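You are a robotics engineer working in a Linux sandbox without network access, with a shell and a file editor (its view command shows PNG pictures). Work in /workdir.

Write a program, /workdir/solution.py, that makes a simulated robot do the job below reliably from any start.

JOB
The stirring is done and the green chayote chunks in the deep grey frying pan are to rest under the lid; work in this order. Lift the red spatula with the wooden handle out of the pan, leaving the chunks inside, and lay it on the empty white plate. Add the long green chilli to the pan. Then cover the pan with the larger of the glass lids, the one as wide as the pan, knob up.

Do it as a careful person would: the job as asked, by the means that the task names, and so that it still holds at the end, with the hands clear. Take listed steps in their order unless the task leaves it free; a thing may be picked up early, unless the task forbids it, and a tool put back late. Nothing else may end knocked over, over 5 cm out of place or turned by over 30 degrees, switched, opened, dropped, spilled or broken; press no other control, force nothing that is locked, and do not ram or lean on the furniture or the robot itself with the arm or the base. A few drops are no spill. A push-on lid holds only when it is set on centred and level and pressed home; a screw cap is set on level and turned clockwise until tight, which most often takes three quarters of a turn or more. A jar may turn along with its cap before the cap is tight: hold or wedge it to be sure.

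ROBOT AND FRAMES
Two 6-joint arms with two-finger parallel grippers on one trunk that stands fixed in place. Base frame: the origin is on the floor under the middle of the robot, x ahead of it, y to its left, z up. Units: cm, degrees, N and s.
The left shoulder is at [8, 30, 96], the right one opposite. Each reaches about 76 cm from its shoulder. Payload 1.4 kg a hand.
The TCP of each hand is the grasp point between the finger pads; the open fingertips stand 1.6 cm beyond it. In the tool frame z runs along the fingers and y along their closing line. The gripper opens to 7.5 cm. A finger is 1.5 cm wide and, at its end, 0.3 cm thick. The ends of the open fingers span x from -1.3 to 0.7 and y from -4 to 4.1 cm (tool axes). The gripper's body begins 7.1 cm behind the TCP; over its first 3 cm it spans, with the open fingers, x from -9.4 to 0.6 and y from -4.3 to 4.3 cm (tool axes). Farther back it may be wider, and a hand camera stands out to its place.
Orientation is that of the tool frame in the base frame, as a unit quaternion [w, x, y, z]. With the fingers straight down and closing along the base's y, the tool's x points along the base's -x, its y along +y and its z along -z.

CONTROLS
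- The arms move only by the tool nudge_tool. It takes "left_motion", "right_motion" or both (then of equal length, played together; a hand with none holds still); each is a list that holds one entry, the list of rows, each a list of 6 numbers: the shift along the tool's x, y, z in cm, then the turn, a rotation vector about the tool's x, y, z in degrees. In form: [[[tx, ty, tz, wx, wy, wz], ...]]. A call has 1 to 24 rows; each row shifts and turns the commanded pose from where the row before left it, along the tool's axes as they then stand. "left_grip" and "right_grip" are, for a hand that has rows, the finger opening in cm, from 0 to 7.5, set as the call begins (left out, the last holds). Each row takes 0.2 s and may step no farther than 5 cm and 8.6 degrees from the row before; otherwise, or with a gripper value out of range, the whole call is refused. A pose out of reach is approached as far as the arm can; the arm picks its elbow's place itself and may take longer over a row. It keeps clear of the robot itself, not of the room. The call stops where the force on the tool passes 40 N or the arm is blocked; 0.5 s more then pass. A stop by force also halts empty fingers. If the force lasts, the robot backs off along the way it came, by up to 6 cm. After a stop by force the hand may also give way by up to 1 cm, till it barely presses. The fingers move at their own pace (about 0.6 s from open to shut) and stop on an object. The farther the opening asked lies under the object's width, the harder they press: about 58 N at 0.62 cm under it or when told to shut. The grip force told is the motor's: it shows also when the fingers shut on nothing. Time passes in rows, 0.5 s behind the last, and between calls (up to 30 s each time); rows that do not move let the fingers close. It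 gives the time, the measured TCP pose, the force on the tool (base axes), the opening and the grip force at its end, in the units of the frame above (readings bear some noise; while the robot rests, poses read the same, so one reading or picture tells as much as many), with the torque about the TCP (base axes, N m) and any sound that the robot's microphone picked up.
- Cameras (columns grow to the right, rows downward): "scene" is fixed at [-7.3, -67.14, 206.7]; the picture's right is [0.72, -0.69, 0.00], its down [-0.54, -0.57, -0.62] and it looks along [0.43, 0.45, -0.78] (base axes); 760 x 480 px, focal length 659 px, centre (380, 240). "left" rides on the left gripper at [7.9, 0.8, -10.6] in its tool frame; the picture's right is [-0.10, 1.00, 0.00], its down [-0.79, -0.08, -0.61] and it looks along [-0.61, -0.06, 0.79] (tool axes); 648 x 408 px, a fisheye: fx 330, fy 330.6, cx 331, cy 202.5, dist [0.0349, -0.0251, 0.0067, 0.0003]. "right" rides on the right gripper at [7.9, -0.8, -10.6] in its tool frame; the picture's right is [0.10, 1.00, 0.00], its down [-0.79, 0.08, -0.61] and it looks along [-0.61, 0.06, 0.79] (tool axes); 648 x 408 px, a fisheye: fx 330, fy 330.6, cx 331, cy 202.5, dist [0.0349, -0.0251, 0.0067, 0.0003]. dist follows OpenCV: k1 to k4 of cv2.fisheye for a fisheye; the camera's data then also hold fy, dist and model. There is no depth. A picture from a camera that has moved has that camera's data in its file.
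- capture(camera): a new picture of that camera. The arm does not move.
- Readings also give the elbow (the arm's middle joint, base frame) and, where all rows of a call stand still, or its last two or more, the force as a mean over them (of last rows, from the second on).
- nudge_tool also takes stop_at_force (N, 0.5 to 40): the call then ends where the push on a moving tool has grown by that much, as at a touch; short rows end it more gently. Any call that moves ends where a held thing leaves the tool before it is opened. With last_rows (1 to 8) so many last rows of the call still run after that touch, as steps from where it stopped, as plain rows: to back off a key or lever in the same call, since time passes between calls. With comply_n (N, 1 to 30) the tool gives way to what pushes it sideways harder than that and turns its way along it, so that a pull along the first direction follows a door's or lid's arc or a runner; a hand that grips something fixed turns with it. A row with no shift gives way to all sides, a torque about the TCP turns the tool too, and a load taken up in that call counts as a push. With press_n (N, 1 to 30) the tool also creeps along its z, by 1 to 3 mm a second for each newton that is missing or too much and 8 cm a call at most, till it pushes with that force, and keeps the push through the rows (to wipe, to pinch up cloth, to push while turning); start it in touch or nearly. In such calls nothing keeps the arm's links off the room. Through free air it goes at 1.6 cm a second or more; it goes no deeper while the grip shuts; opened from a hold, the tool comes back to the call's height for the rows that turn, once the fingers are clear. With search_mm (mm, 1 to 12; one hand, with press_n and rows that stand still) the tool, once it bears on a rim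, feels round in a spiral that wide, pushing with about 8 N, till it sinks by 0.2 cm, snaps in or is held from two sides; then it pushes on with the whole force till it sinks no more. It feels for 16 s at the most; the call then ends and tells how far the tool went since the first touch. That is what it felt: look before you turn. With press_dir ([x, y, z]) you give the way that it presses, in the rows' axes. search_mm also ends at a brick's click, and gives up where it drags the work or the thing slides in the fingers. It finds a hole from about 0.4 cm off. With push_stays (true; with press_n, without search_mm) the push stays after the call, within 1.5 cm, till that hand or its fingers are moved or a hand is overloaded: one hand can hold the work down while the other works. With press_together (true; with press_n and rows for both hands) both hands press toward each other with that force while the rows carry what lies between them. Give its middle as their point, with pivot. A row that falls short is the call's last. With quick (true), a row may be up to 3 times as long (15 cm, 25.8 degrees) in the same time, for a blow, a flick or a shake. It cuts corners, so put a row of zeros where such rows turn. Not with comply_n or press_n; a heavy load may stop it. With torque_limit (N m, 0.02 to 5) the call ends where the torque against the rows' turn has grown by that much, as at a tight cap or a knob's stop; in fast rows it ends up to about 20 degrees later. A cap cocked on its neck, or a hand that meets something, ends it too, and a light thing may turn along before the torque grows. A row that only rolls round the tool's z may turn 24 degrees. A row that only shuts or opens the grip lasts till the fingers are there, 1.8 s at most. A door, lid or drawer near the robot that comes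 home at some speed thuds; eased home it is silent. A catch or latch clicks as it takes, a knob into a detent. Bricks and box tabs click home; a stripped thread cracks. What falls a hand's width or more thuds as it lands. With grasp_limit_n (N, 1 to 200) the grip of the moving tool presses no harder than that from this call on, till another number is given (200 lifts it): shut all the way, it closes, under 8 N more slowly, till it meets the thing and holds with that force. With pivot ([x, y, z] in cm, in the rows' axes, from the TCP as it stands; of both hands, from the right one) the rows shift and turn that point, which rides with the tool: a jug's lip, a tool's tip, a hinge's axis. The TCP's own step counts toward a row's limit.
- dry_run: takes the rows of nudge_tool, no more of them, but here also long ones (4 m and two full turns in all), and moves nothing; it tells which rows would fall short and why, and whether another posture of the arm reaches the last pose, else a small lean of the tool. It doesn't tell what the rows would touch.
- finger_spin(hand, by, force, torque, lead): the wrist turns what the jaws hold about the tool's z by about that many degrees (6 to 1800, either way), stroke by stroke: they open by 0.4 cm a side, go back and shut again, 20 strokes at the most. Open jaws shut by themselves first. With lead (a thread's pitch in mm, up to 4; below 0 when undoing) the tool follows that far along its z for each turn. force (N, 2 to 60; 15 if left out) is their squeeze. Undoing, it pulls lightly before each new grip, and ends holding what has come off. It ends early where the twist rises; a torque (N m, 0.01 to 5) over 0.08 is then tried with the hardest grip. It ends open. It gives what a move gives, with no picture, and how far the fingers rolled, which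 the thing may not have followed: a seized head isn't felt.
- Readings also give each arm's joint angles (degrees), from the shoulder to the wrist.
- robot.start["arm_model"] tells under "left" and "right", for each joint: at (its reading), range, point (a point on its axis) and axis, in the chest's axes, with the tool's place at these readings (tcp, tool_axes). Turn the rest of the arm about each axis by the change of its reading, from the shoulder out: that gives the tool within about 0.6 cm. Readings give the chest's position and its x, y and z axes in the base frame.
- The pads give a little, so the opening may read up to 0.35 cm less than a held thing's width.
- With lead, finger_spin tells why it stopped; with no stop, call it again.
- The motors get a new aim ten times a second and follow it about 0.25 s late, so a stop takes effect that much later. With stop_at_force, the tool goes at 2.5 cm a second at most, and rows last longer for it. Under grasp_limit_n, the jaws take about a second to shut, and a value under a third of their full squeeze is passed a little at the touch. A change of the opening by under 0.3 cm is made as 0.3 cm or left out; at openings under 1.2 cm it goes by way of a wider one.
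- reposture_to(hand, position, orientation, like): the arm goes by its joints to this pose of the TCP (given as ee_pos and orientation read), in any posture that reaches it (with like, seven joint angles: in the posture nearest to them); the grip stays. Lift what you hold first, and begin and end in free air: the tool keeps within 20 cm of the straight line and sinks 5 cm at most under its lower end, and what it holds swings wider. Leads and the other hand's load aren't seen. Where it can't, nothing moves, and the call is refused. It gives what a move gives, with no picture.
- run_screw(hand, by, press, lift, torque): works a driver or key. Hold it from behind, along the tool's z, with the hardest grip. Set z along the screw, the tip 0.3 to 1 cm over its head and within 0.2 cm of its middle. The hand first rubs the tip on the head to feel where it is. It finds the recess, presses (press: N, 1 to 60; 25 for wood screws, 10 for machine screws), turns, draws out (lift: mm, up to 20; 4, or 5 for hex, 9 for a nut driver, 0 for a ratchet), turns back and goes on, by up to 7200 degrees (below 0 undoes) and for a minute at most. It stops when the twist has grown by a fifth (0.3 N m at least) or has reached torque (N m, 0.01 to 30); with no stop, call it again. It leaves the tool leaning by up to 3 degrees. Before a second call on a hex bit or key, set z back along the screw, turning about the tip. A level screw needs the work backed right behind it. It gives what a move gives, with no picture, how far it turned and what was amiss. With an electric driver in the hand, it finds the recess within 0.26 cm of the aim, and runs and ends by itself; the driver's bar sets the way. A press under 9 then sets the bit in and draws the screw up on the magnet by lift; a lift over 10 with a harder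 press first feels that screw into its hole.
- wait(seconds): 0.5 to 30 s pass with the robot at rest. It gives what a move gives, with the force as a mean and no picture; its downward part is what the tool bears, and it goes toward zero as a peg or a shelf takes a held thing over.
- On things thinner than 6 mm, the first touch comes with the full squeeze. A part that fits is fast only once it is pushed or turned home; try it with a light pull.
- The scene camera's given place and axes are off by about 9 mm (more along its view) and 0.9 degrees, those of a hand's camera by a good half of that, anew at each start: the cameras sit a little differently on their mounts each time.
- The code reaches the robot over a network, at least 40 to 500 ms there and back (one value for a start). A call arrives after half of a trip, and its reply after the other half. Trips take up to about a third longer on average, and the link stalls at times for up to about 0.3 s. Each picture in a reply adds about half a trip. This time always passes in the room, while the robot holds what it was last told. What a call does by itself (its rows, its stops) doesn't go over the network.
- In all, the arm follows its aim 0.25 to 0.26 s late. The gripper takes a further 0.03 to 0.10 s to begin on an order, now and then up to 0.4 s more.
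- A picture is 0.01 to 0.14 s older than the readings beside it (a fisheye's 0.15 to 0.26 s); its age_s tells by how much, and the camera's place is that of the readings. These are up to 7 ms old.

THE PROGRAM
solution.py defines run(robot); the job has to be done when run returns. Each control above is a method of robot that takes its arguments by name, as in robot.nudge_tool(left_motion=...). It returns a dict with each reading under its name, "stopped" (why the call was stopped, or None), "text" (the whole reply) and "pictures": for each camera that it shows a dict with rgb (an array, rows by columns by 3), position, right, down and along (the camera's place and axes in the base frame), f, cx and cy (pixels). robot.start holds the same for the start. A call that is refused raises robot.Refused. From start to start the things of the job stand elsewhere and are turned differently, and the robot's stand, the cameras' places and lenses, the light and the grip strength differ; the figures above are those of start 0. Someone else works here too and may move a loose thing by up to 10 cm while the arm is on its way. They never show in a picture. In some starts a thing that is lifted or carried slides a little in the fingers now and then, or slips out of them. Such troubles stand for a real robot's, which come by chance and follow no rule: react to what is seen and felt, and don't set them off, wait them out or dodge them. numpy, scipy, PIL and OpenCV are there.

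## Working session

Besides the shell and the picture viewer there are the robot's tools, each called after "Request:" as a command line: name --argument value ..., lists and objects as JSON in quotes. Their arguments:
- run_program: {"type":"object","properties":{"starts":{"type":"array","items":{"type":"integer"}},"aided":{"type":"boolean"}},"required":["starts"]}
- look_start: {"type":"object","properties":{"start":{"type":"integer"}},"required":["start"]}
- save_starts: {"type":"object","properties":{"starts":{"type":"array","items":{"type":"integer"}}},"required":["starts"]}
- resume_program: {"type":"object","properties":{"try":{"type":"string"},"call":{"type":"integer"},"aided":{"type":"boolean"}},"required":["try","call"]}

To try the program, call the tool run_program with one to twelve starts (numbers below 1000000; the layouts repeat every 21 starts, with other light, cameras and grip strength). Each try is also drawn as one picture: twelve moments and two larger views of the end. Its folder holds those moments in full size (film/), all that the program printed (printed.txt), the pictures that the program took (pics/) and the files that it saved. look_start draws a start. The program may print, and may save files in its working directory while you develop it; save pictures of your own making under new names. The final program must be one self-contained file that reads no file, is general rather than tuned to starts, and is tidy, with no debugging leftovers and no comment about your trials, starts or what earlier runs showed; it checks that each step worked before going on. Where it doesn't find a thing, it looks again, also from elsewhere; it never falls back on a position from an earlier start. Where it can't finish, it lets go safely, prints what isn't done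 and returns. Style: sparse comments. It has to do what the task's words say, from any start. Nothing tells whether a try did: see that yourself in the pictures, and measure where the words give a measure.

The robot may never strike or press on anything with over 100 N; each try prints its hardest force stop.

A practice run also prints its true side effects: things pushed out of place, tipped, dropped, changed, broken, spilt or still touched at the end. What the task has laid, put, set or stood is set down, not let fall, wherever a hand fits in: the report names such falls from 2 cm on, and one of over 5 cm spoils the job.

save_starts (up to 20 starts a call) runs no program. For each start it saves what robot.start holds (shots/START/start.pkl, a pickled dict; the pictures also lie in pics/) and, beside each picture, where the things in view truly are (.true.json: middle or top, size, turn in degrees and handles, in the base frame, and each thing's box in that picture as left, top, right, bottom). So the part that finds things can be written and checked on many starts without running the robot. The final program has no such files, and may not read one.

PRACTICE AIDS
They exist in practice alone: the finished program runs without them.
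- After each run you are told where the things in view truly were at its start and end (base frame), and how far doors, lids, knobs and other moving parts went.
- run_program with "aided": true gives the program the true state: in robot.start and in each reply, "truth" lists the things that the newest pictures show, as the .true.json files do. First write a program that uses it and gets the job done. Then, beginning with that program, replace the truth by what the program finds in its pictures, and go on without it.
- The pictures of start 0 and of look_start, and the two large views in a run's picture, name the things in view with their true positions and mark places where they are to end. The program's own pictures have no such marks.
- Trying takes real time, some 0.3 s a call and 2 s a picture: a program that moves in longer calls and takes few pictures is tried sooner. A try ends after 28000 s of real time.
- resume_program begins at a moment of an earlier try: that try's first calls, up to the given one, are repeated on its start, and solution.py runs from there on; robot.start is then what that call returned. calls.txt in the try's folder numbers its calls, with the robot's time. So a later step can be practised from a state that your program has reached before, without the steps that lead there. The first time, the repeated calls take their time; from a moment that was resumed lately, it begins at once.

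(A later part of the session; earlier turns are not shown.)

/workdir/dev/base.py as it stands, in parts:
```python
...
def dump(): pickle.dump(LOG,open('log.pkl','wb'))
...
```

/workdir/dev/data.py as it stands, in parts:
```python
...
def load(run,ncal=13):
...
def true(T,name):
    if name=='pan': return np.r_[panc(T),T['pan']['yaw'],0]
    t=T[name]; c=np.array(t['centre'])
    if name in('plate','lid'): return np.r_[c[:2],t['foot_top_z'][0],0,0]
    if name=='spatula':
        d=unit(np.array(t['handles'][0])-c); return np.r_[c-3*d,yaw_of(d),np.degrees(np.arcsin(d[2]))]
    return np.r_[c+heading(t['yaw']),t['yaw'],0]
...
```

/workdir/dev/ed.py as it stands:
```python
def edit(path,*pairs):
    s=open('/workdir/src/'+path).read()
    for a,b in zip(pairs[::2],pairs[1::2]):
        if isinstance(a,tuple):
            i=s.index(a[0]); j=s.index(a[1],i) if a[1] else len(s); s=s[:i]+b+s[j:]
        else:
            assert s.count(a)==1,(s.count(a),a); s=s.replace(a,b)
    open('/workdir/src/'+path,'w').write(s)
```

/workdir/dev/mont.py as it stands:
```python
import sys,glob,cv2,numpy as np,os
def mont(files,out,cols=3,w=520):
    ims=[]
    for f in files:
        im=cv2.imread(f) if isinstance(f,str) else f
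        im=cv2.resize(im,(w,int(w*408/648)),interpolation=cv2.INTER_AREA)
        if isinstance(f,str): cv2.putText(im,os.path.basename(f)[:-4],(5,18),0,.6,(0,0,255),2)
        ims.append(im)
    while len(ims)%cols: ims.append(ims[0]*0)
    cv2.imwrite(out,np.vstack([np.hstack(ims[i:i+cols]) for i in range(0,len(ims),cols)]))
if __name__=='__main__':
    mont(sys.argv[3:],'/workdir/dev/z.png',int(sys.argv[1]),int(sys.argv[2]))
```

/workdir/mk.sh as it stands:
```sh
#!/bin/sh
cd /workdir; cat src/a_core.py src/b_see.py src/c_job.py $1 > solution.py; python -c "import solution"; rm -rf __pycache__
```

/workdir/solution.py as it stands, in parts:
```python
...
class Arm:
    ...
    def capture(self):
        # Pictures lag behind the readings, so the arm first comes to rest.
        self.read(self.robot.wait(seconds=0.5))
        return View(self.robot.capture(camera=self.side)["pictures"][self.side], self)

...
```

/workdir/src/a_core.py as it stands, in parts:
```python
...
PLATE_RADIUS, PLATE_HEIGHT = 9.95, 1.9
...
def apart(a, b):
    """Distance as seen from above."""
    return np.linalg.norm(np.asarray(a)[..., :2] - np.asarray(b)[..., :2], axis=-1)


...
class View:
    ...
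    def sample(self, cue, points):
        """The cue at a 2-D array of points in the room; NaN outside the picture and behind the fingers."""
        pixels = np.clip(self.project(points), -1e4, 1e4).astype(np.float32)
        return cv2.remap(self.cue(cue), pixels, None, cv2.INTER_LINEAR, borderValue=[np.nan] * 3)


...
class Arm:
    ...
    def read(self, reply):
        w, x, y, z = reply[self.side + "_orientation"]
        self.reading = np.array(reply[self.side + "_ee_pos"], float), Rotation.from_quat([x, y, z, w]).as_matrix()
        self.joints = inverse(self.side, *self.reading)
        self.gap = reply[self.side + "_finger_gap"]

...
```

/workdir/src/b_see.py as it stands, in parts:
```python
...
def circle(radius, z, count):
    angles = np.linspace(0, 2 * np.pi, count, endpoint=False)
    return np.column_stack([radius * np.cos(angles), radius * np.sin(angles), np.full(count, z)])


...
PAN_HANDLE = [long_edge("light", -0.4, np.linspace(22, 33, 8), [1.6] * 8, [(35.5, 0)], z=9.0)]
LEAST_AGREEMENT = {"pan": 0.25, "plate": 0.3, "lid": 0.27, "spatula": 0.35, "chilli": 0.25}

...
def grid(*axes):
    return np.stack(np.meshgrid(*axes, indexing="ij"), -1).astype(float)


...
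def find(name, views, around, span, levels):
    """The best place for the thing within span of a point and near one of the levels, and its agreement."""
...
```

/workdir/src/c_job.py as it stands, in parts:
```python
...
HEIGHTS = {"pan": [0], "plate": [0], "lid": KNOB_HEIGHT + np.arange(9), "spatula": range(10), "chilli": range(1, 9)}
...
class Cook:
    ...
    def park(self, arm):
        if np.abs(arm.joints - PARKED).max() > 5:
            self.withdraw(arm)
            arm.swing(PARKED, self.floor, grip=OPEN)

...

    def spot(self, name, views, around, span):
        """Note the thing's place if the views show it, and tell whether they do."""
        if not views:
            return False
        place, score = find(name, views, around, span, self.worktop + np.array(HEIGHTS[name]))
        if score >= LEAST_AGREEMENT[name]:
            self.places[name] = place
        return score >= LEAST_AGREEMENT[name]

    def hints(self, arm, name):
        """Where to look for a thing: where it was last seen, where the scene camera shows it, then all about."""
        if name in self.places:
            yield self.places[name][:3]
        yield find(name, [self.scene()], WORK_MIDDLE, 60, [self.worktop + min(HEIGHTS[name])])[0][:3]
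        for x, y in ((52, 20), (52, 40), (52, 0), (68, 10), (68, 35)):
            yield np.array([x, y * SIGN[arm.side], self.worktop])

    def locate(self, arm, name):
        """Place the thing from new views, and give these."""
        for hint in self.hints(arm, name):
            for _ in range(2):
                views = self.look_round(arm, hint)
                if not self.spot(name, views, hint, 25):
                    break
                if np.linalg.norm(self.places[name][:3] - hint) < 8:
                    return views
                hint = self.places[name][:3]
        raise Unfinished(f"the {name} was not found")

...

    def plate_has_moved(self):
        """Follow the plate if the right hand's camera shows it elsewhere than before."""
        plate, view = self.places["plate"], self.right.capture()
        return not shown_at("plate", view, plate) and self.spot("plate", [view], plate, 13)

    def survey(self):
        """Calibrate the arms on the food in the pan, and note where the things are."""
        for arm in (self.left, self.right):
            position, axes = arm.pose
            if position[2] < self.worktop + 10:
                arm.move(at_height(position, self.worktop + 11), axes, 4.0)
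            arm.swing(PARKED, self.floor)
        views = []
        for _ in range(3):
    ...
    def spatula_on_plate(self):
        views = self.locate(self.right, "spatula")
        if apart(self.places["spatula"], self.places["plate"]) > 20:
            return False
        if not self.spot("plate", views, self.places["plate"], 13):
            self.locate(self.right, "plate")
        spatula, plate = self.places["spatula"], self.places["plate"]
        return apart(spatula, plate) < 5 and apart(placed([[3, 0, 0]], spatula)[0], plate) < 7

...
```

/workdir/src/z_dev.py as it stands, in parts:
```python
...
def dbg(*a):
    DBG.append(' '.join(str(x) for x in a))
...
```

```bash
cd /workdir && for f in p1 p2 p3 p4; do echo "--- $f"; cat dev/$f.py; done; ls -la dev/V.pkl; ls runs | tr '\n' ' '
```

```text
--- p1
import sys; sys.path.insert(0,'/workdir/dev')
from data import *
out={}
for d in sorted(glob.glob('/workdir/runs/01[234]_*')):
    run=d.split('/')[-1]
    if run in('013_start17',): continue
    V,arms=load(run,14); byn={v.n:v for v in V}
    L=open(d+'/dbg.txt').read().split('\n'); caps=[]; sets=[]
    for l in L:
        if l.startswith('  #') and ' capture ' in l: caps.append(int(l.split()[0][1:]))
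        hand=[n for n in caps if byn[n].arm]
        if l.startswith('FIND plate lll'): sets+= [('S',hand[-14:]),('s',[caps[-1]])]
        elif l.startswith('FIND plate rrr') and '33' not in run: sets.append(('rrr',hand[-3:]))
        elif l.startswith('SHOWN plate'): sets.append(('r',hand[-1:]))
    T=V[0].T
    for v in V: v.cues={}
    out[run]=[(k,[byn[n] for n in ns]) for k,ns in sets]
    for a in arms.values(): a.robot=None
pickle.dump(out,open('/tmp/plate.pkl','wb'))
ims=[]
for run in ('013_start22','013_start37','014_start30','014_start27','014_start34','014_start21','014_start24','014_start28','014_start32'):
    v=[vs[0] for k,vs in out[run] if k=='r'][0]; im=v.rgb[...,::-1].copy()
    for p in v.project(placed(OUTLINES['plate'][0][2],true(v.T,'plate'))): cv2.circle(im,tuple(np.round(p).astype(int)),1,(0,0,255),-1)
    cv2.putText(im,run,(5,25),0,.8,(0,0,255),2); ims.append(im)
mont(ims,'/workdir/dev/z.png',3,600)
--- p2
import sys; sys.path.insert(0,'/workdir/dev')
from data import *
D=pickle.load(open('/tmp/plate.pkl','rb'))
ring=circle(PLATE_RADIUS,PLATE_HEIGHT,48); nrm=circle(1,0,48)
def scores(views,places,w=0.35):
    acc={}; count=np.zeros(len(places))
    P=lambda d:places[:,None,:3]+ring+d*nrm
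    for v in views:
        i,o,ii,i3,i6=[v.sample('light',P(d)) for d in(-w,w,-3*w,-3.5,-6.5)]
        ok=np.isfinite(i-o); count+=ok.sum(1)
        shade=np.take_along_axis(np.sort(i),np.isfinite(i).sum(1,keepdims=True)//2,1)
        same=lambda x,s:np.nan_to_num(1/(1+((x-shade)/s)**2),nan=1)
        top=np.nanquantile(v.cue('light'),.9)
        bright=np.clip((i-top+.45)/.25,0,1)
        col=1-np.nan_to_num(np.maximum(v.sample('red',P(w)),v.sample('red',P(3*w))))
        M={'old':np.tanh((i-o)/.05)*same(i,.15),
           'c.03':np.tanh((i-o)/.03)*same(i,.13),
           'plain':(np.tanh((i-o)/.03)*(1-np.nan_to_num(np.tanh(np.abs(ii-i)/.08))))*same(i,.13),
           'bright':np.tanh((i-o)/.03)*same(i,.13)*bright,
           'deep':np.tanh((i-o)/.03)*same(i,.13)*same(i3,.25)*same(i6,.25),
           'faint':np.tanh((i-o)/.03)*same(i,.13)/(1+((i-o)/.5)**2),
           'b+faint':np.tanh((i-o)/.03)*same(i,.13)*bright/(1+((i-o)/.5)**2),
           'b+f.02':np.tanh((i-o)/.02)*same(i,.13)*bright/(1+((i-o)/.3)**2),
           }
        for k,m in M.items(): acc[k]=acc.get(k,0)+np.nansum(m,1)
    return {k:a/np.maximum(count,48*min(.5*len(views),1.5)) for k,a in acc.items()}
R={}
for run,sets in D.items():
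    for kind,vs in sets:
        if kind not in sys.argv[1].split(','): continue
        t=true(vs[0].T,'plate'); pan=true(vs[0].T,'pan')
        if kind in'Ss': far=grid(np.arange(5,115,1.),np.arange(-60,62,1.),[90],[0],[0]).reshape(-1,5)
        else: sp=25 if kind=='rrr' else 13; far=t+grid(np.arange(-sp,sp,.6),np.arange(-sp,sp,.6),[0],[0],[0]).reshape(-1,5)
        far=far[apart(far,t)>(4 if kind!='s' else 6)]
        r=1 if kind!='s' else 3.5
        near=t+grid(np.arange(-r,r+.01,.2),np.arange(-r,r+.01,.2),[0],[0],[0]).reshape(-1,5)
        a,b=scores(vs,near),scores(vs,far)
        for k in a: R.setdefault((kind,k),[]).append((a[k].max(),b[k].max(),run))
        for v in vs: v.cues={}
for (kind,k),L in R.items():
    a=np.array([l[:2] for l in L]); d=a[:,0]-a[:,1]
    print(f'{kind:4}{k:9} true',np.sort(a[:,0])[[0,1,2,len(a)//2]],'false',np.sort(a[:,1])[[len(a)//2,-3,-2,-1]],'margin',np.sort(d)[:4],L[d.argmin()][2])
--- p3
import sys; sys.path.insert(0,'/workdir/dev')
from data import *
D=pickle.load(open('/tmp/plate.pkl','rb'))
ring=circle(PLATE_RADIUS,PLATE_HEIGHT,48); nrm=circle(1,0,48)
def white(v,drop,mask):
    k=f'w{drop}{mask}'
    if k not in v.cues:
        rgb=cv2.GaussianBlur(v.rgb.astype(np.float32),(0,0),.8); l=np.log(rgb.mean(2)+20)
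        im=np.maximum(l,np.quantile(l,.9)-drop)
        if mask: im[cv2.dilate(np.ptp(rgb,axis=2),np.ones((7,7)))>60]=np.nan
        im[v.free==0]=np.nan; v.cues[k]=im.astype(np.float32)
    return k
def scores(views,places,w=0.35):
    acc={}; count={}
    P=lambda d:places[:,None,:3]+ring+d*nrm
    for v in views:
      px=[np.clip(v.project(P(d)),-1e4,1e4).astype(np.float32) for d in(-w,w,-3*w)]
      for drop,mask in ((.35,0),(.35,1),(.25,1)):
        c=white(v,drop,mask)
        i,o,ii=[cv2.remap(v.cues[c],p,None,cv2.INTER_LINEAR,borderValue=[np.nan]*3) for p in px]
        shade=np.take_along_axis(np.sort(i),np.isfinite(i).sum(1,keepdims=True)//2,1)
        same=1/(1+((i-shade)/.13)**2)
        M={'mul':np.tanh((i-o)/.03)*(1-np.tanh(np.abs(ii-i)/.08))*same,
           'mulns':np.tanh((i-o)/.03)*(1-np.tanh(np.abs(ii-i)/.08)),
           'mul3':np.tanh((i-o)/.03)*(1-np.tanh(np.abs(ii-i)/.03)),
           'tint':np.tanh(np.abs(i-o)/.03)-np.tanh(np.abs(ii-i)/.03),
           'sub':np.tanh((i-o)/.03)-np.tanh(np.abs(ii-i)/.03),
           }
        for k,m in M.items(): k=c+k; acc[k]=acc.get(k,0)+np.nansum(m,1); count[k]=count.get(k,0)+np.isfinite(m).sum(1)
    return {k:a/np.maximum(count[k],48*min(.5*len(views),1.5)) for k,a in acc.items()}
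R={}
for run,sets in D.items():
    for kind,vs in sets:
        if kind not in sys.argv[1].split(','): continue
        t=true(vs[0].T,'plate'); pan=true(vs[0].T,'pan')
        if kind in'Ss': far=grid(np.arange(5,115,1.),np.arange(-60,62,1.),[90],[0],[0]).reshape(-1,5)
        else: sp=25 if kind=='rrr' else 13; far=t+grid(np.arange(-sp,sp,.6),np.arange(-sp,sp,.6),[0],[0],[0]).reshape(-1,5)
        far=far[apart(far,t)>(4 if kind!='s' else 6)]
        r=1 if kind!='s' else 3.5
        near=t+grid(np.arange(-r,r+.01,.2),np.arange(-r,r+.01,.2),[0],[0],[0]).reshape(-1,5)
        a,b=scores(vs,near),scores(vs,far)
        for k in a: R.setdefault((kind,k),[]).append((a[k].max(),b[k].max(),run))
        for v in vs: v.cues={}
for (kind,k),L in R.items():
    a=np.array([l[:2] for l in L]); d=a[:,0]-a[:,1]
    print(f'{kind:4}{k:12} true',np.sort(a[:,0])[[0,1,2,len(a)//2]],'false',np.sort(a[:,1])[[len(a)//2,-3,-2,-1]],'margin',np.sort(d)[:4],L[d.argmin()][2])
--- p4
import sys; sys.path.insert(0,'/workdir/dev')
from data import *
D=pickle.load(open('/tmp/plate.pkl','rb'))
for run,sets in D.items():
    o=run[1:]
    for kind,vs in sets:
        t=true(vs[0].T,'plate'); pan=true(vs[0].T,'pan')
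        a,sp={'S':(pan,60),'s':([55,0],60),'rrr':(t+[3.3,-4.6,0,0,0],25),'r':(t+[.3,-.3,0,0,0],13)}[kind]
        p,s=find('plate',vs,a,sp,[90.]); o+=f' | {kind} {s:.2f} {apart(p,t):.1f}'
        for v in vs: v.cues={}
    print(o)
-rw-r--r-- 1 agent agent 143431259 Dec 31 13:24 dev/V.pkl
003_start0 004_start0 004_start16 004_start3 005_start16 005_start3 005_start5 005_start8 006_start0 006_start20 007_start20 008_start1 008_start3 008_start4 009_start0 009_start20 009_start3 010_start0 010_start20 010_start3 011_start0 012_start10 012_start11 012_start12 012_start13 012_start14 012_start15 012_start2 012_start6 012_start7 012_start9 013_start17 013_start18 013_start19 013_start22 013_start25 013_start26 013_start29 013_start37 013_start45 013_start62 014_start17 014_start21 014_start22 014_start23 014_start24 014_start27 014_start28 014_start30 014_start31 014_start32 014_start33 014_start34 015_start23 016_start3 016_start33 017_start28 017_start30 018_start21 018_start27 018_start28 018_start30 019_start105 019_start106 019_start107 019_start108 019_start109 019_start110 019_start111 019_start112 019_start113 019_start114 019_start117 
```

```bash
cd /workdir && cat dev/data.py; ls -la /tmp/plate.pkl; cat > dev/p5.py <<'E'
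import sys; sys.path.insert(0,'/workdir/dev')
from data import *
import os
os.makedirs('/tmp/pl',exist_ok=True)
for d in sorted(glob.glob('/workdir/runs/019_*')):
    run=d.split('/')[-1]
    if os.path.exists(f'/tmp/pl/{run}.pkl'): continue
    V,arms=load(run,14); byn={v.n:v for v in V}
    L=open(d+'/dbg.txt').read().split('\n'); caps=[]; sets=[]
    for l in L:
        if l.startswith('  #') and ' capture ' in l: caps.append(int(l.split()[0][1:]))
        hand=[n for n in caps if byn[n].arm]
        if l.startswith('FIND plate lll'): sets+= [('S',hand[-14:]),('s',[caps[-1]])]
        elif l.startswith('FIND plate rrr'): sets.append(('rrr',hand[-3:]))
        elif l.startswith('SHOWN plate'): sets.append(('r',hand[-1:]))
    for v in V: v.cues={}
    for a in arms.values(): a.robot=None
    pickle.dump([(k,[byn[n] for n in ns]) for k,ns in sets],open(f'/tmp/pl/{run}.pkl','wb'))
if os.path.exists('/tmp/plate.pkl'):
    for run,sets in pickle.load(open('/tmp/plate.pkl','rb')).items(): pickle.dump(sets,open(f'/tmp/pl/{run}.pkl','wb'))
E
time python dev/p5.py; ls /tmp/pl | wc -l
```

```text
import sys,pickle,glob,os,types
import numpy as np, cv2
np.set_printoptions(linewidth=200,suppress=True,precision=2)
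S=types.ModuleType('S'); sys.modules['S']=S
for f in ('a_core','b_see'):
    p=f'/workdir/src/{f}.py'
    if os.path.exists(p): exec(compile(open(p).read(),p,'exec'),S.__dict__)
globals().update({k:v for k,v in S.__dict__.items() if not k.startswith('__')})
def short(r):
    return {t['name'].split()[-1]: t for t in r if 'chunk' not in t['name'] and 'foot_top_z' in t and 'yaw' in t}
def panc(T): t=T['pan']; return at_height(np.array(t['centre'])-9.4*heading(t['yaw']),90)
def load(run,ncal=13):
    log=pickle.load(open(f'/workdir/runs/{run}/log.pkl','rb'))
    rb=types.SimpleNamespace(start=log[0][2]); arms={s:Arm(rb,s) for s in('left','right')}
    T=short(rb.start.get('truth',[])); V=[]
    for n,(name,kw,r) in enumerate(log):
        if n==0: continue
        T={**T,**short(r.get('truth',[]))}
        if name=='capture':
            c=kw['camera']; v=View(r['pictures'][c],arms.get(c)); v.T=T; v.n=n; v.cam=c; V.append(v)
        elif 'left_ee_pos' in r:
            for a in arms.values(): a.read(r)
    for v in V[::-1]:
        T={**T,**v.T}; v.T=T
    H=[v for v in V if v.arm]
    cf=f'/workdir/runs/{run}/cal.pkl'
    keys=('joint_offsets','mount_turn','shift','camera_to_tips')
    if not os.path.exists(cf):
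        calibrate(list(arms.values()),H[:ncal]); pickle.dump({s:{k:getattr(a,k) for k in keys} for s,a in arms.items()},open(cf,'wb'))
    for s,d in pickle.load(open(cf,'rb')).items(): arms[s].__dict__.update(d)
    for v in H: v.relocate()
    return V,arms
def shot(i):
    s=pickle.load(open(f'/workdir/shots/{i}/start.pkl','rb')); v=View(s['pictures']['scene']); T={}
    for f in glob.glob(f'/workdir/shots/{i}/pics/*.true.json'):
        d=__import__('json').load(open(f)); T.update(short(d if isinstance(d,list) else d['things']))
    v.T=T; return v
RUNS=['006_start0','007_start20','008_start1','008_start3','008_start4']
sys.path.insert(0,'/workdir/dev')
from mont import mont
def true(T,name):
    if name=='pan': return np.r_[panc(T),T['pan']['yaw'],0]
    t=T[name]; c=np.array(t['centre'])
    if name in('plate','lid'): return np.r_[c[:2],t['foot_top_z'][0],0,0]
    if name=='spatula':
        d=unit(np.array(t['handles'][0])-c); return np.r_[c-3*d,yaw_of(d),np.degrees(np.arcsin(d[2]))]
    return np.r_[c+heading(t['yaw']),t['yaw'],0]
def err(f,T,name):
    e=f-true(T,name); e[3]=(e[3]+180)%360-180; return e
def tagged(run,tag,nth=0):
    """views taken just before the nth dbg line that starts with tag"""
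    L=open(f'/workdir/runs/{run}/dbg.txt').read().split('\n'); i=[k for k,l in enumerate(L) if l.startswith(tag)][nth]
    return [int(l.split()[0][1:]) for l in L[:i] if l.startswith('  #') and ' capture ' in l]
-rw-r--r-- 1 agent agent 1000190128 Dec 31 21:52 /tmp/plate.pkl
42
real	2m14.058s
user	2m24.691s
sys	0m5.553s
```

```bash
cd /workdir && rm -f /tmp/plate.pkl; cat > dev/p6.py <<'E'
import sys; sys.path.insert(0,'/workdir/dev')
from data import *
ring=circle(PLATE_RADIUS,PLATE_HEIGHT,48); nrm=circle(1,0,48)
def scores(views,places,w=0.35):
    acc={}; count={}; each={}
    P=lambda d:places[:,None,:3]+ring+d*nrm
    for v in views:
        i,o,ii=[v.sample('white',P(d)) for d in(-w,w,-3*w)]
        shade=np.take_along_axis(np.sort(i),np.isfinite(i).sum(1,keepdims=True)//2,1)
        same=1/(1+((i-shade)/.13)**2)
        M={}
        for c,p in ((.03,.03),(.02,.03),(.015,.03),(.01,.03),(.02,.05),(.015,.05),(.01,.05),(.01,.02)):
            M[f'{c} {p}']=np.tanh((i-o)/c)*(1-np.tanh(np.abs(ii-i)/p))*same
        for k,m in M.items(): acc[k]=acc.get(k,0)+np.nansum(m,1); count[k]=count.get(k,0)+np.isfinite(m).sum(1)
    return {k:a/np.maximum(count[k],48*min(.5*len(views),1.5)) for k,a in acc.items()}
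R={}
for f in sorted(glob.glob('/tmp/pl/*.pkl')):
    run=f.split('/')[-1][:-4]; first=True
    for kind,vs in pickle.load(open(f,'rb')):
        if kind not in sys.argv[1].split(','): continue
        t=true(vs[0].T,'plate'); pan=true(vs[0].T,'pan')
        if kind in'Ss': far=grid(np.arange(5,115,1.),np.arange(-60,62,1.),[90],[0],[0]).reshape(-1,5)
        else: sp=25 if kind=='rrr' else 13; far=t+grid(np.arange(-sp,sp,.5),np.arange(-sp,sp,.5),[0],[0],[0]).reshape(-1,5)
        far=far[apart(far,t)>(4 if kind!='s' else 6)]
        r=1 if kind!='s' else 3.5
        near=t+grid(np.arange(-r,r+.01,.2),np.arange(-r,r+.01,.2),[0],[0],[0]).reshape(-1,5)
        a,b=scores(vs,near),scores(vs,far)
        if kind=='rrr': kind,first=('rrr' if first else 'rrr+'),False
        for k in a: R.setdefault((kind,k),[]).append((a[k].max(),b[k].max(),run))
for (kind,k),L in R.items():
    a=np.array([l[:2] for l in L]); d=a[:,0]-a[:,1]
    print(f'{kind:5}{k:12} true',np.sort(a[:,0])[[0,1,2,len(a)//2]],'false',np.sort(a[:,1])[[len(a)//2,-3,-2,-1]],'margin',np.sort(d)[:4],L[a[:,0].argmin()][2],L[a[:,1].argmax()][2])
E
(time python dev/p6.py rrr,r > /tmp/a.txt) 2>&1 | grep real & python dev/p6.py S,s > /tmp/b.txt; wait; cat /tmp/a.txt /tmp/b.txt
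```

```text
real	1m30.313s
rrr  0.03 0.03    true [0.37 0.41 0.41 0.51] false [0.17 0.22 0.22 0.23] margin [0.2  0.21 0.24 0.25] 019_start110 014_start30
rrr  0.02 0.03    true [0.38 0.41 0.42 0.53] false [0.19 0.25 0.25 0.25] margin [0.18 0.19 0.24 0.24] 019_start110 014_start30
rrr  0.015 0.03   true [0.38 0.41 0.43 0.54] false [0.2  0.26 0.27 0.27] margin [0.17 0.18 0.22 0.23] 019_start110 019_start114
rrr  0.01 0.03    true [0.39 0.42 0.44 0.56] false [0.23 0.29 0.3  0.3 ] margin [0.15 0.17 0.2  0.2 ] 019_start110 019_start114
rrr  0.02 0.05    true [0.38 0.44 0.46 0.56] false [0.22 0.28 0.29 0.31] margin [0.17 0.2  0.24 0.25] 019_start110 014_start30
rrr  0.015 0.05   true [0.39 0.45 0.46 0.58] false [0.23 0.3  0.31 0.32] margin [0.16 0.19 0.23 0.24] 019_start110 014_start30
rrr  0.01 0.05    true [0.4  0.46 0.47 0.6 ] false [0.26 0.33 0.34 0.35] margin [0.15 0.16 0.21 0.22] 019_start110 013_start62
rrr  0.01 0.02    true [0.38 0.38 0.39 0.51] false [0.21 0.26 0.26 0.27] margin [0.12 0.17 0.17 0.19] 013_start62 019_start114
r    0.03 0.03    true [0.13 0.15 0.17 0.33] false [0.19 0.25 0.29 0.3 ] margin [-0.08 -0.05 -0.04  0.  ] 014_start30 014_start34
r    0.02 0.03    true [0.16 0.19 0.19 0.36] false [0.22 0.29 0.32 0.33] margin [-0.06 -0.04 -0.03  0.01] 014_start30 014_start34
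r    0.015 0.03   true [0.19 0.2  0.22 0.38] false [0.24 0.33 0.35 0.36] margin [-0.05 -0.04 -0.02 -0.01] 014_start30 014_start34
r    0.01 0.03    true [0.21 0.21 0.24 0.42] false [0.28 0.37 0.39 0.39] margin [-0.08 -0.05 -0.04 -0.03] 014_start22 014_start34
r    0.02 0.05    true [0.16 0.2  0.2  0.41] false [0.24 0.32 0.35 0.38] margin [-0.08 -0.06 -0.04  0.03] 014_start30 014_start34
r    0.015 0.05   true [0.19 0.21 0.23 0.43] false [0.27 0.36 0.38 0.4 ] margin [-0.09 -0.07 -0.03  0.01] 014_start30 014_start34
r    0.01 0.05    true [0.22 0.22 0.26 0.46] false [0.31 0.41 0.42 0.44] margin [-0.12 -0.06 -0.03 -0.03] 014_start30 014_start34
r    0.01 0.02    true [0.2  0.21 0.22 0.36] false [0.26 0.34 0.35 0.36] margin [-0.06 -0.06 -0.04 -0.03] 014_start22 013_start45
rrr+ 0.03 0.03    true [0.31 0.34 0.35 0.49] false [0.2  0.23 0.25 0.29] margin [0.13 0.14 0.18 0.19] 019_start117 019_start114
rrr+ 0.02 0.03    true [0.32 0.36 0.37 0.51] false [0.22 0.26 0.27 0.31] margin [0.1  0.12 0.18 0.19] 019_start117 019_start114
rrr+ 0.015 0.03   true [0.32 0.37 0.38 0.52] false [0.25 0.29 0.29 0.33] margin [0.09 0.11 0.17 0.18] 019_start117 019_start114
rrr+ 0.01 0.03    true [0.32 0.38 0.4  0.53] false [0.28 0.34 0.35 0.36] margin [0.07 0.09 0.14 0.15] 019_start117 019_start114
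rrr+ 0.02 0.05    true [0.35 0.42 0.43 0.56] false [0.26 0.3  0.32 0.34] margin [0.12 0.15 0.16 0.18] 019_start117 019_start114
rrr+ 0.015 0.05   true [0.35 0.43 0.44 0.58] false [0.29 0.33 0.35 0.36] margin [0.11 0.14 0.16 0.19] 019_start117 019_start114
rrr+ 0.01 0.05    true [0.36 0.44 0.44 0.58] false [0.32 0.38 0.38 0.39] margin [0.08 0.12 0.15 0.16] 019_start117 012_start14
rrr+ 0.01 0.02    true [0.29 0.33 0.34 0.48] false [0.25 0.3  0.32 0.33] margin [0.06 0.06 0.11 0.12] 019_start117 019_start114
S    0.03 0.03    true [0.34 0.35 0.36 0.44] false [0.19 0.22 0.23 0.24] margin [0.15 0.16 0.16 0.16] 012_start12 014_start23
S    0.02 0.03    true [0.36 0.37 0.38 0.46] false [0.24 0.27 0.27 0.28] margin [0.11 0.13 0.14 0.14] 012_start10 013_start26
S    0.015 0.03   true [0.37 0.39 0.39 0.47] false [0.26 0.3  0.31 0.32] margin [0.09 0.11 0.12 0.13] 012_start10 013_start26
S    0.01 0.03    true [0.38 0.41 0.42 0.49] false [0.31 0.35 0.36 0.36] margin [0.06 0.07 0.08 0.11] 012_start10 013_start26
S    0.02 0.05    true [0.38 0.4  0.41 0.49] false [0.28 0.31 0.32 0.32] margin [0.11 0.11 0.12 0.13] 012_start10 014_start23
S    0.015 0.05   true [0.39 0.42 0.42 0.51] false [0.31 0.35 0.35 0.36] margin [0.08 0.08 0.09 0.11] 012_start10 019_start108
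S    0.01 0.05    true [0.4  0.43 0.44 0.53] false [0.36 0.4  0.4  0.41] margin [0.04 0.05 0.06 0.09] 012_start10 019_start108
S    0.01 0.02    true [0.35 0.38 0.38 0.45] false [0.26 0.32 0.32 0.32] margin [0.07 0.08 0.1  0.12] 012_start10 014_start23
s    0.03 0.03    true [0.36 0.4  0.41 0.74] false [0.24 0.28 0.28 0.29] margin [0.13 0.14 0.17 0.17] 012_start9 012_start13
s    0.02 0.03    true [0.36 0.41 0.42 0.74] false [0.28 0.33 0.35 0.35] margin [0.09 0.13 0.13 0.14] 012_start9 013_start19
s    0.015 0.03   true [0.36 0.41 0.43 0.74] false [0.32 0.39 0.39 0.4 ] margin [0.03 0.09 0.1  0.12] 012_start9 013_start19
s    0.01 0.03    true [0.36 0.41 0.45 0.74] false [0.36 0.44 0.47 0.47] margin [-0.04  0.05  0.05  0.08] 012_start9 013_start19
s    0.02 0.05    true [0.41 0.44 0.45 0.83] false [0.33 0.39 0.4  0.4 ] margin [0.08 0.12 0.12 0.13] 012_start9 012_start13
s    0.015 0.05   true [0.41 0.45 0.46 0.83] false [0.37 0.45 0.45 0.45] margin [0.04 0.07 0.09 0.1 ] 012_start9 012_start13
s    0.01 0.05    true [0.41 0.45 0.46 0.83] false [0.42 0.51 0.53 0.54] margin [-0.04  0.02  0.04  0.05] 012_start9 012_start12
s    0.01 0.02    true [0.34 0.38 0.42 0.65] false [0.31 0.39 0.4  0.41] margin [-0.02  0.06  0.07  0.07] 012_start9 013_start19
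```

```bash
cd /workdir && python - <<'E'
import sys; sys.path.insert(0,'dev')
from ed import edit
edit('c_job.py',
('    def plate_has_moved(self):','    def survey(self):'),
'''    def plate_has_moved(self):
        """Follow the plate if the right hand's camera clearly shows it elsewhere than before."""
        plate = self.places["plate"]
        place, score = find("plate", [self.right.capture()], plate, 13, [self.worktop])
        if apart(place, plate) < 1.5 or score < LEAST_AGREEMENT["plate"] + 0.1:
            return False
        self.places["plate"] = place
        return True

''',
('        views = self.locate(self.right, "spatula")\n','        spatula, plate = self.places["spatula"], self.places["plate"]'),
'''        views, before = self.locate(self.right, "spatula"), self.places["plate"]
        if apart(self.places["spatula"], before) > 20:
            return False
        if apart(find("plate", views, before, 13, [self.worktop])[0], before) > 1.5:
            self.locate(self.right, "plate")
''',
'''            yield self.places[name][:3]
''','''            yield self.places[name][:3]
        self.park(arm)
''',
('    def spot(self, name, views, around, span):','    def hints('),
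'''    def spot(self, name, views, around):
        """Note the thing's place if the views show it, and tell whether they do."""
        if not views:
            return False
        place, score = find(name, views, around, 25, self.worktop + np.array(HEIGHTS[name]))
        if score >= LEAST_AGREEMENT[name]:
            self.places[name] = place
        return score >= LEAST_AGREEMENT[name]

''',
'self.spot(name, views, hint, 25)','self.spot(name, views, hint)')
edit('b_see.py','"plate": 0.3, "lid"','"plate": 0.27, "lid"')
E
grep -n "spot(" src/c_job.py; sed -n '/def hints/,/def survey/p;/def spatula_on_plate/,/the chilli/p' src/c_job.py; ./mk.sh; awk 'length>120{print FILENAME": "FNR": "length}' solution.py; grep -n -i -E "truth|dbg|pickle|open\(|start [0-9]|trial|earlier" solution.py; wc -l solution.py; sed -n '472,484p' solution.py
```

```text
98:    def spot(self, name, views, around):
121:                if not self.spot(name, views, hint):
    def hints(self, arm, name):
        """Where to look for a thing: where it was last seen, where the scene camera shows it, then all about."""
        if name in self.places:
            yield self.places[name][:3]
        self.park(arm)
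        yield find(name, [self.scene()], WORK_MIDDLE, 60, [self.worktop + min(HEIGHTS[name])])[0][:3]
        for x, y in ((52, 20), (52, 40), (52, 0), (68, 10), (68, 35)):
            yield np.array([x, y * SIGN[arm.side], self.worktop])

    def locate(self, arm, name):
        """Place the thing from new views, and give these."""
        for hint in self.hints(arm, name):
            for _ in range(2):
                views = self.look_round(arm, hint)
                if not self.spot(name, views, hint):
                    break
                if np.linalg.norm(self.places[name][:3] - hint) < 8:
                    return views
                hint = self.places[name][:3]
        raise Unfinished(f"the {name} was not found")

    def pan_has_moved(self):
        """Follow the pan if the scene camera shows it elsewhere than before."""
        pan, scene = self.places["pan"], self.scene()
        shift = shift_between(self.pan_scene, scene, pan[:3] + FOOD_HEIGHT * UP, PAN_RADIUS)
        if np.linalg.norm(shift) < 0.4:
            return False
        pan[:2] += shift
        self.pan_scene = scene
        return True

    def plate_has_moved(self):
        """Follow the plate if the right hand's camera clearly shows it elsewhere than before."""
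        plate = self.places["plate"]
        place, score = find("plate", [self.right.capture()], plate, 13, [self.worktop])
        if apart(place, plate) < 1.5 or score < LEAST_AGREEMENT["plate"] + 0.1:
            return False
        self.places["plate"] = place
        return True

    def survey(self):
    def spatula_on_plate(self):
        views, before = self.locate(self.right, "spatula"), self.places["plate"]
        if apart(self.places["spatula"], before) > 20:
            return False
        if apart(find("plate", views, before, 13, [self.worktop])[0], before) > 1.5:
            self.locate(self.right, "plate")
        spatula, plate = self.places["spatula"], self.places["plate"]
        return apart(spatula, plate) < 5 and apart(placed([[3, 0, 0]], spatula)[0], plate) < 7

    # ---- the chilli
1114 solution.py
                q = self.joints_for(position, axes)
                total = cost + (0.03 * np.abs(q - self.joints).sum() if twist is None else 0.5 * abs(q[5] - twist))
                if total < least and joint_margin(q) > 3 and lowest_point((position, axes)) > floor:
                    best, least = q, total
        return best


# ---------------------------------------------------------------- finding things
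# A thing's place is (x, y, z, yaw, pitch). The pan and the plate have their origin under their middle, the lid in
# its knob, and the spatula and the chilli where they balance, with x toward the handle's end or the stem.

def circle(radius, z, count):
    angles = np.linspace(0, 2 * np.pi, count, endpoint=False)
```

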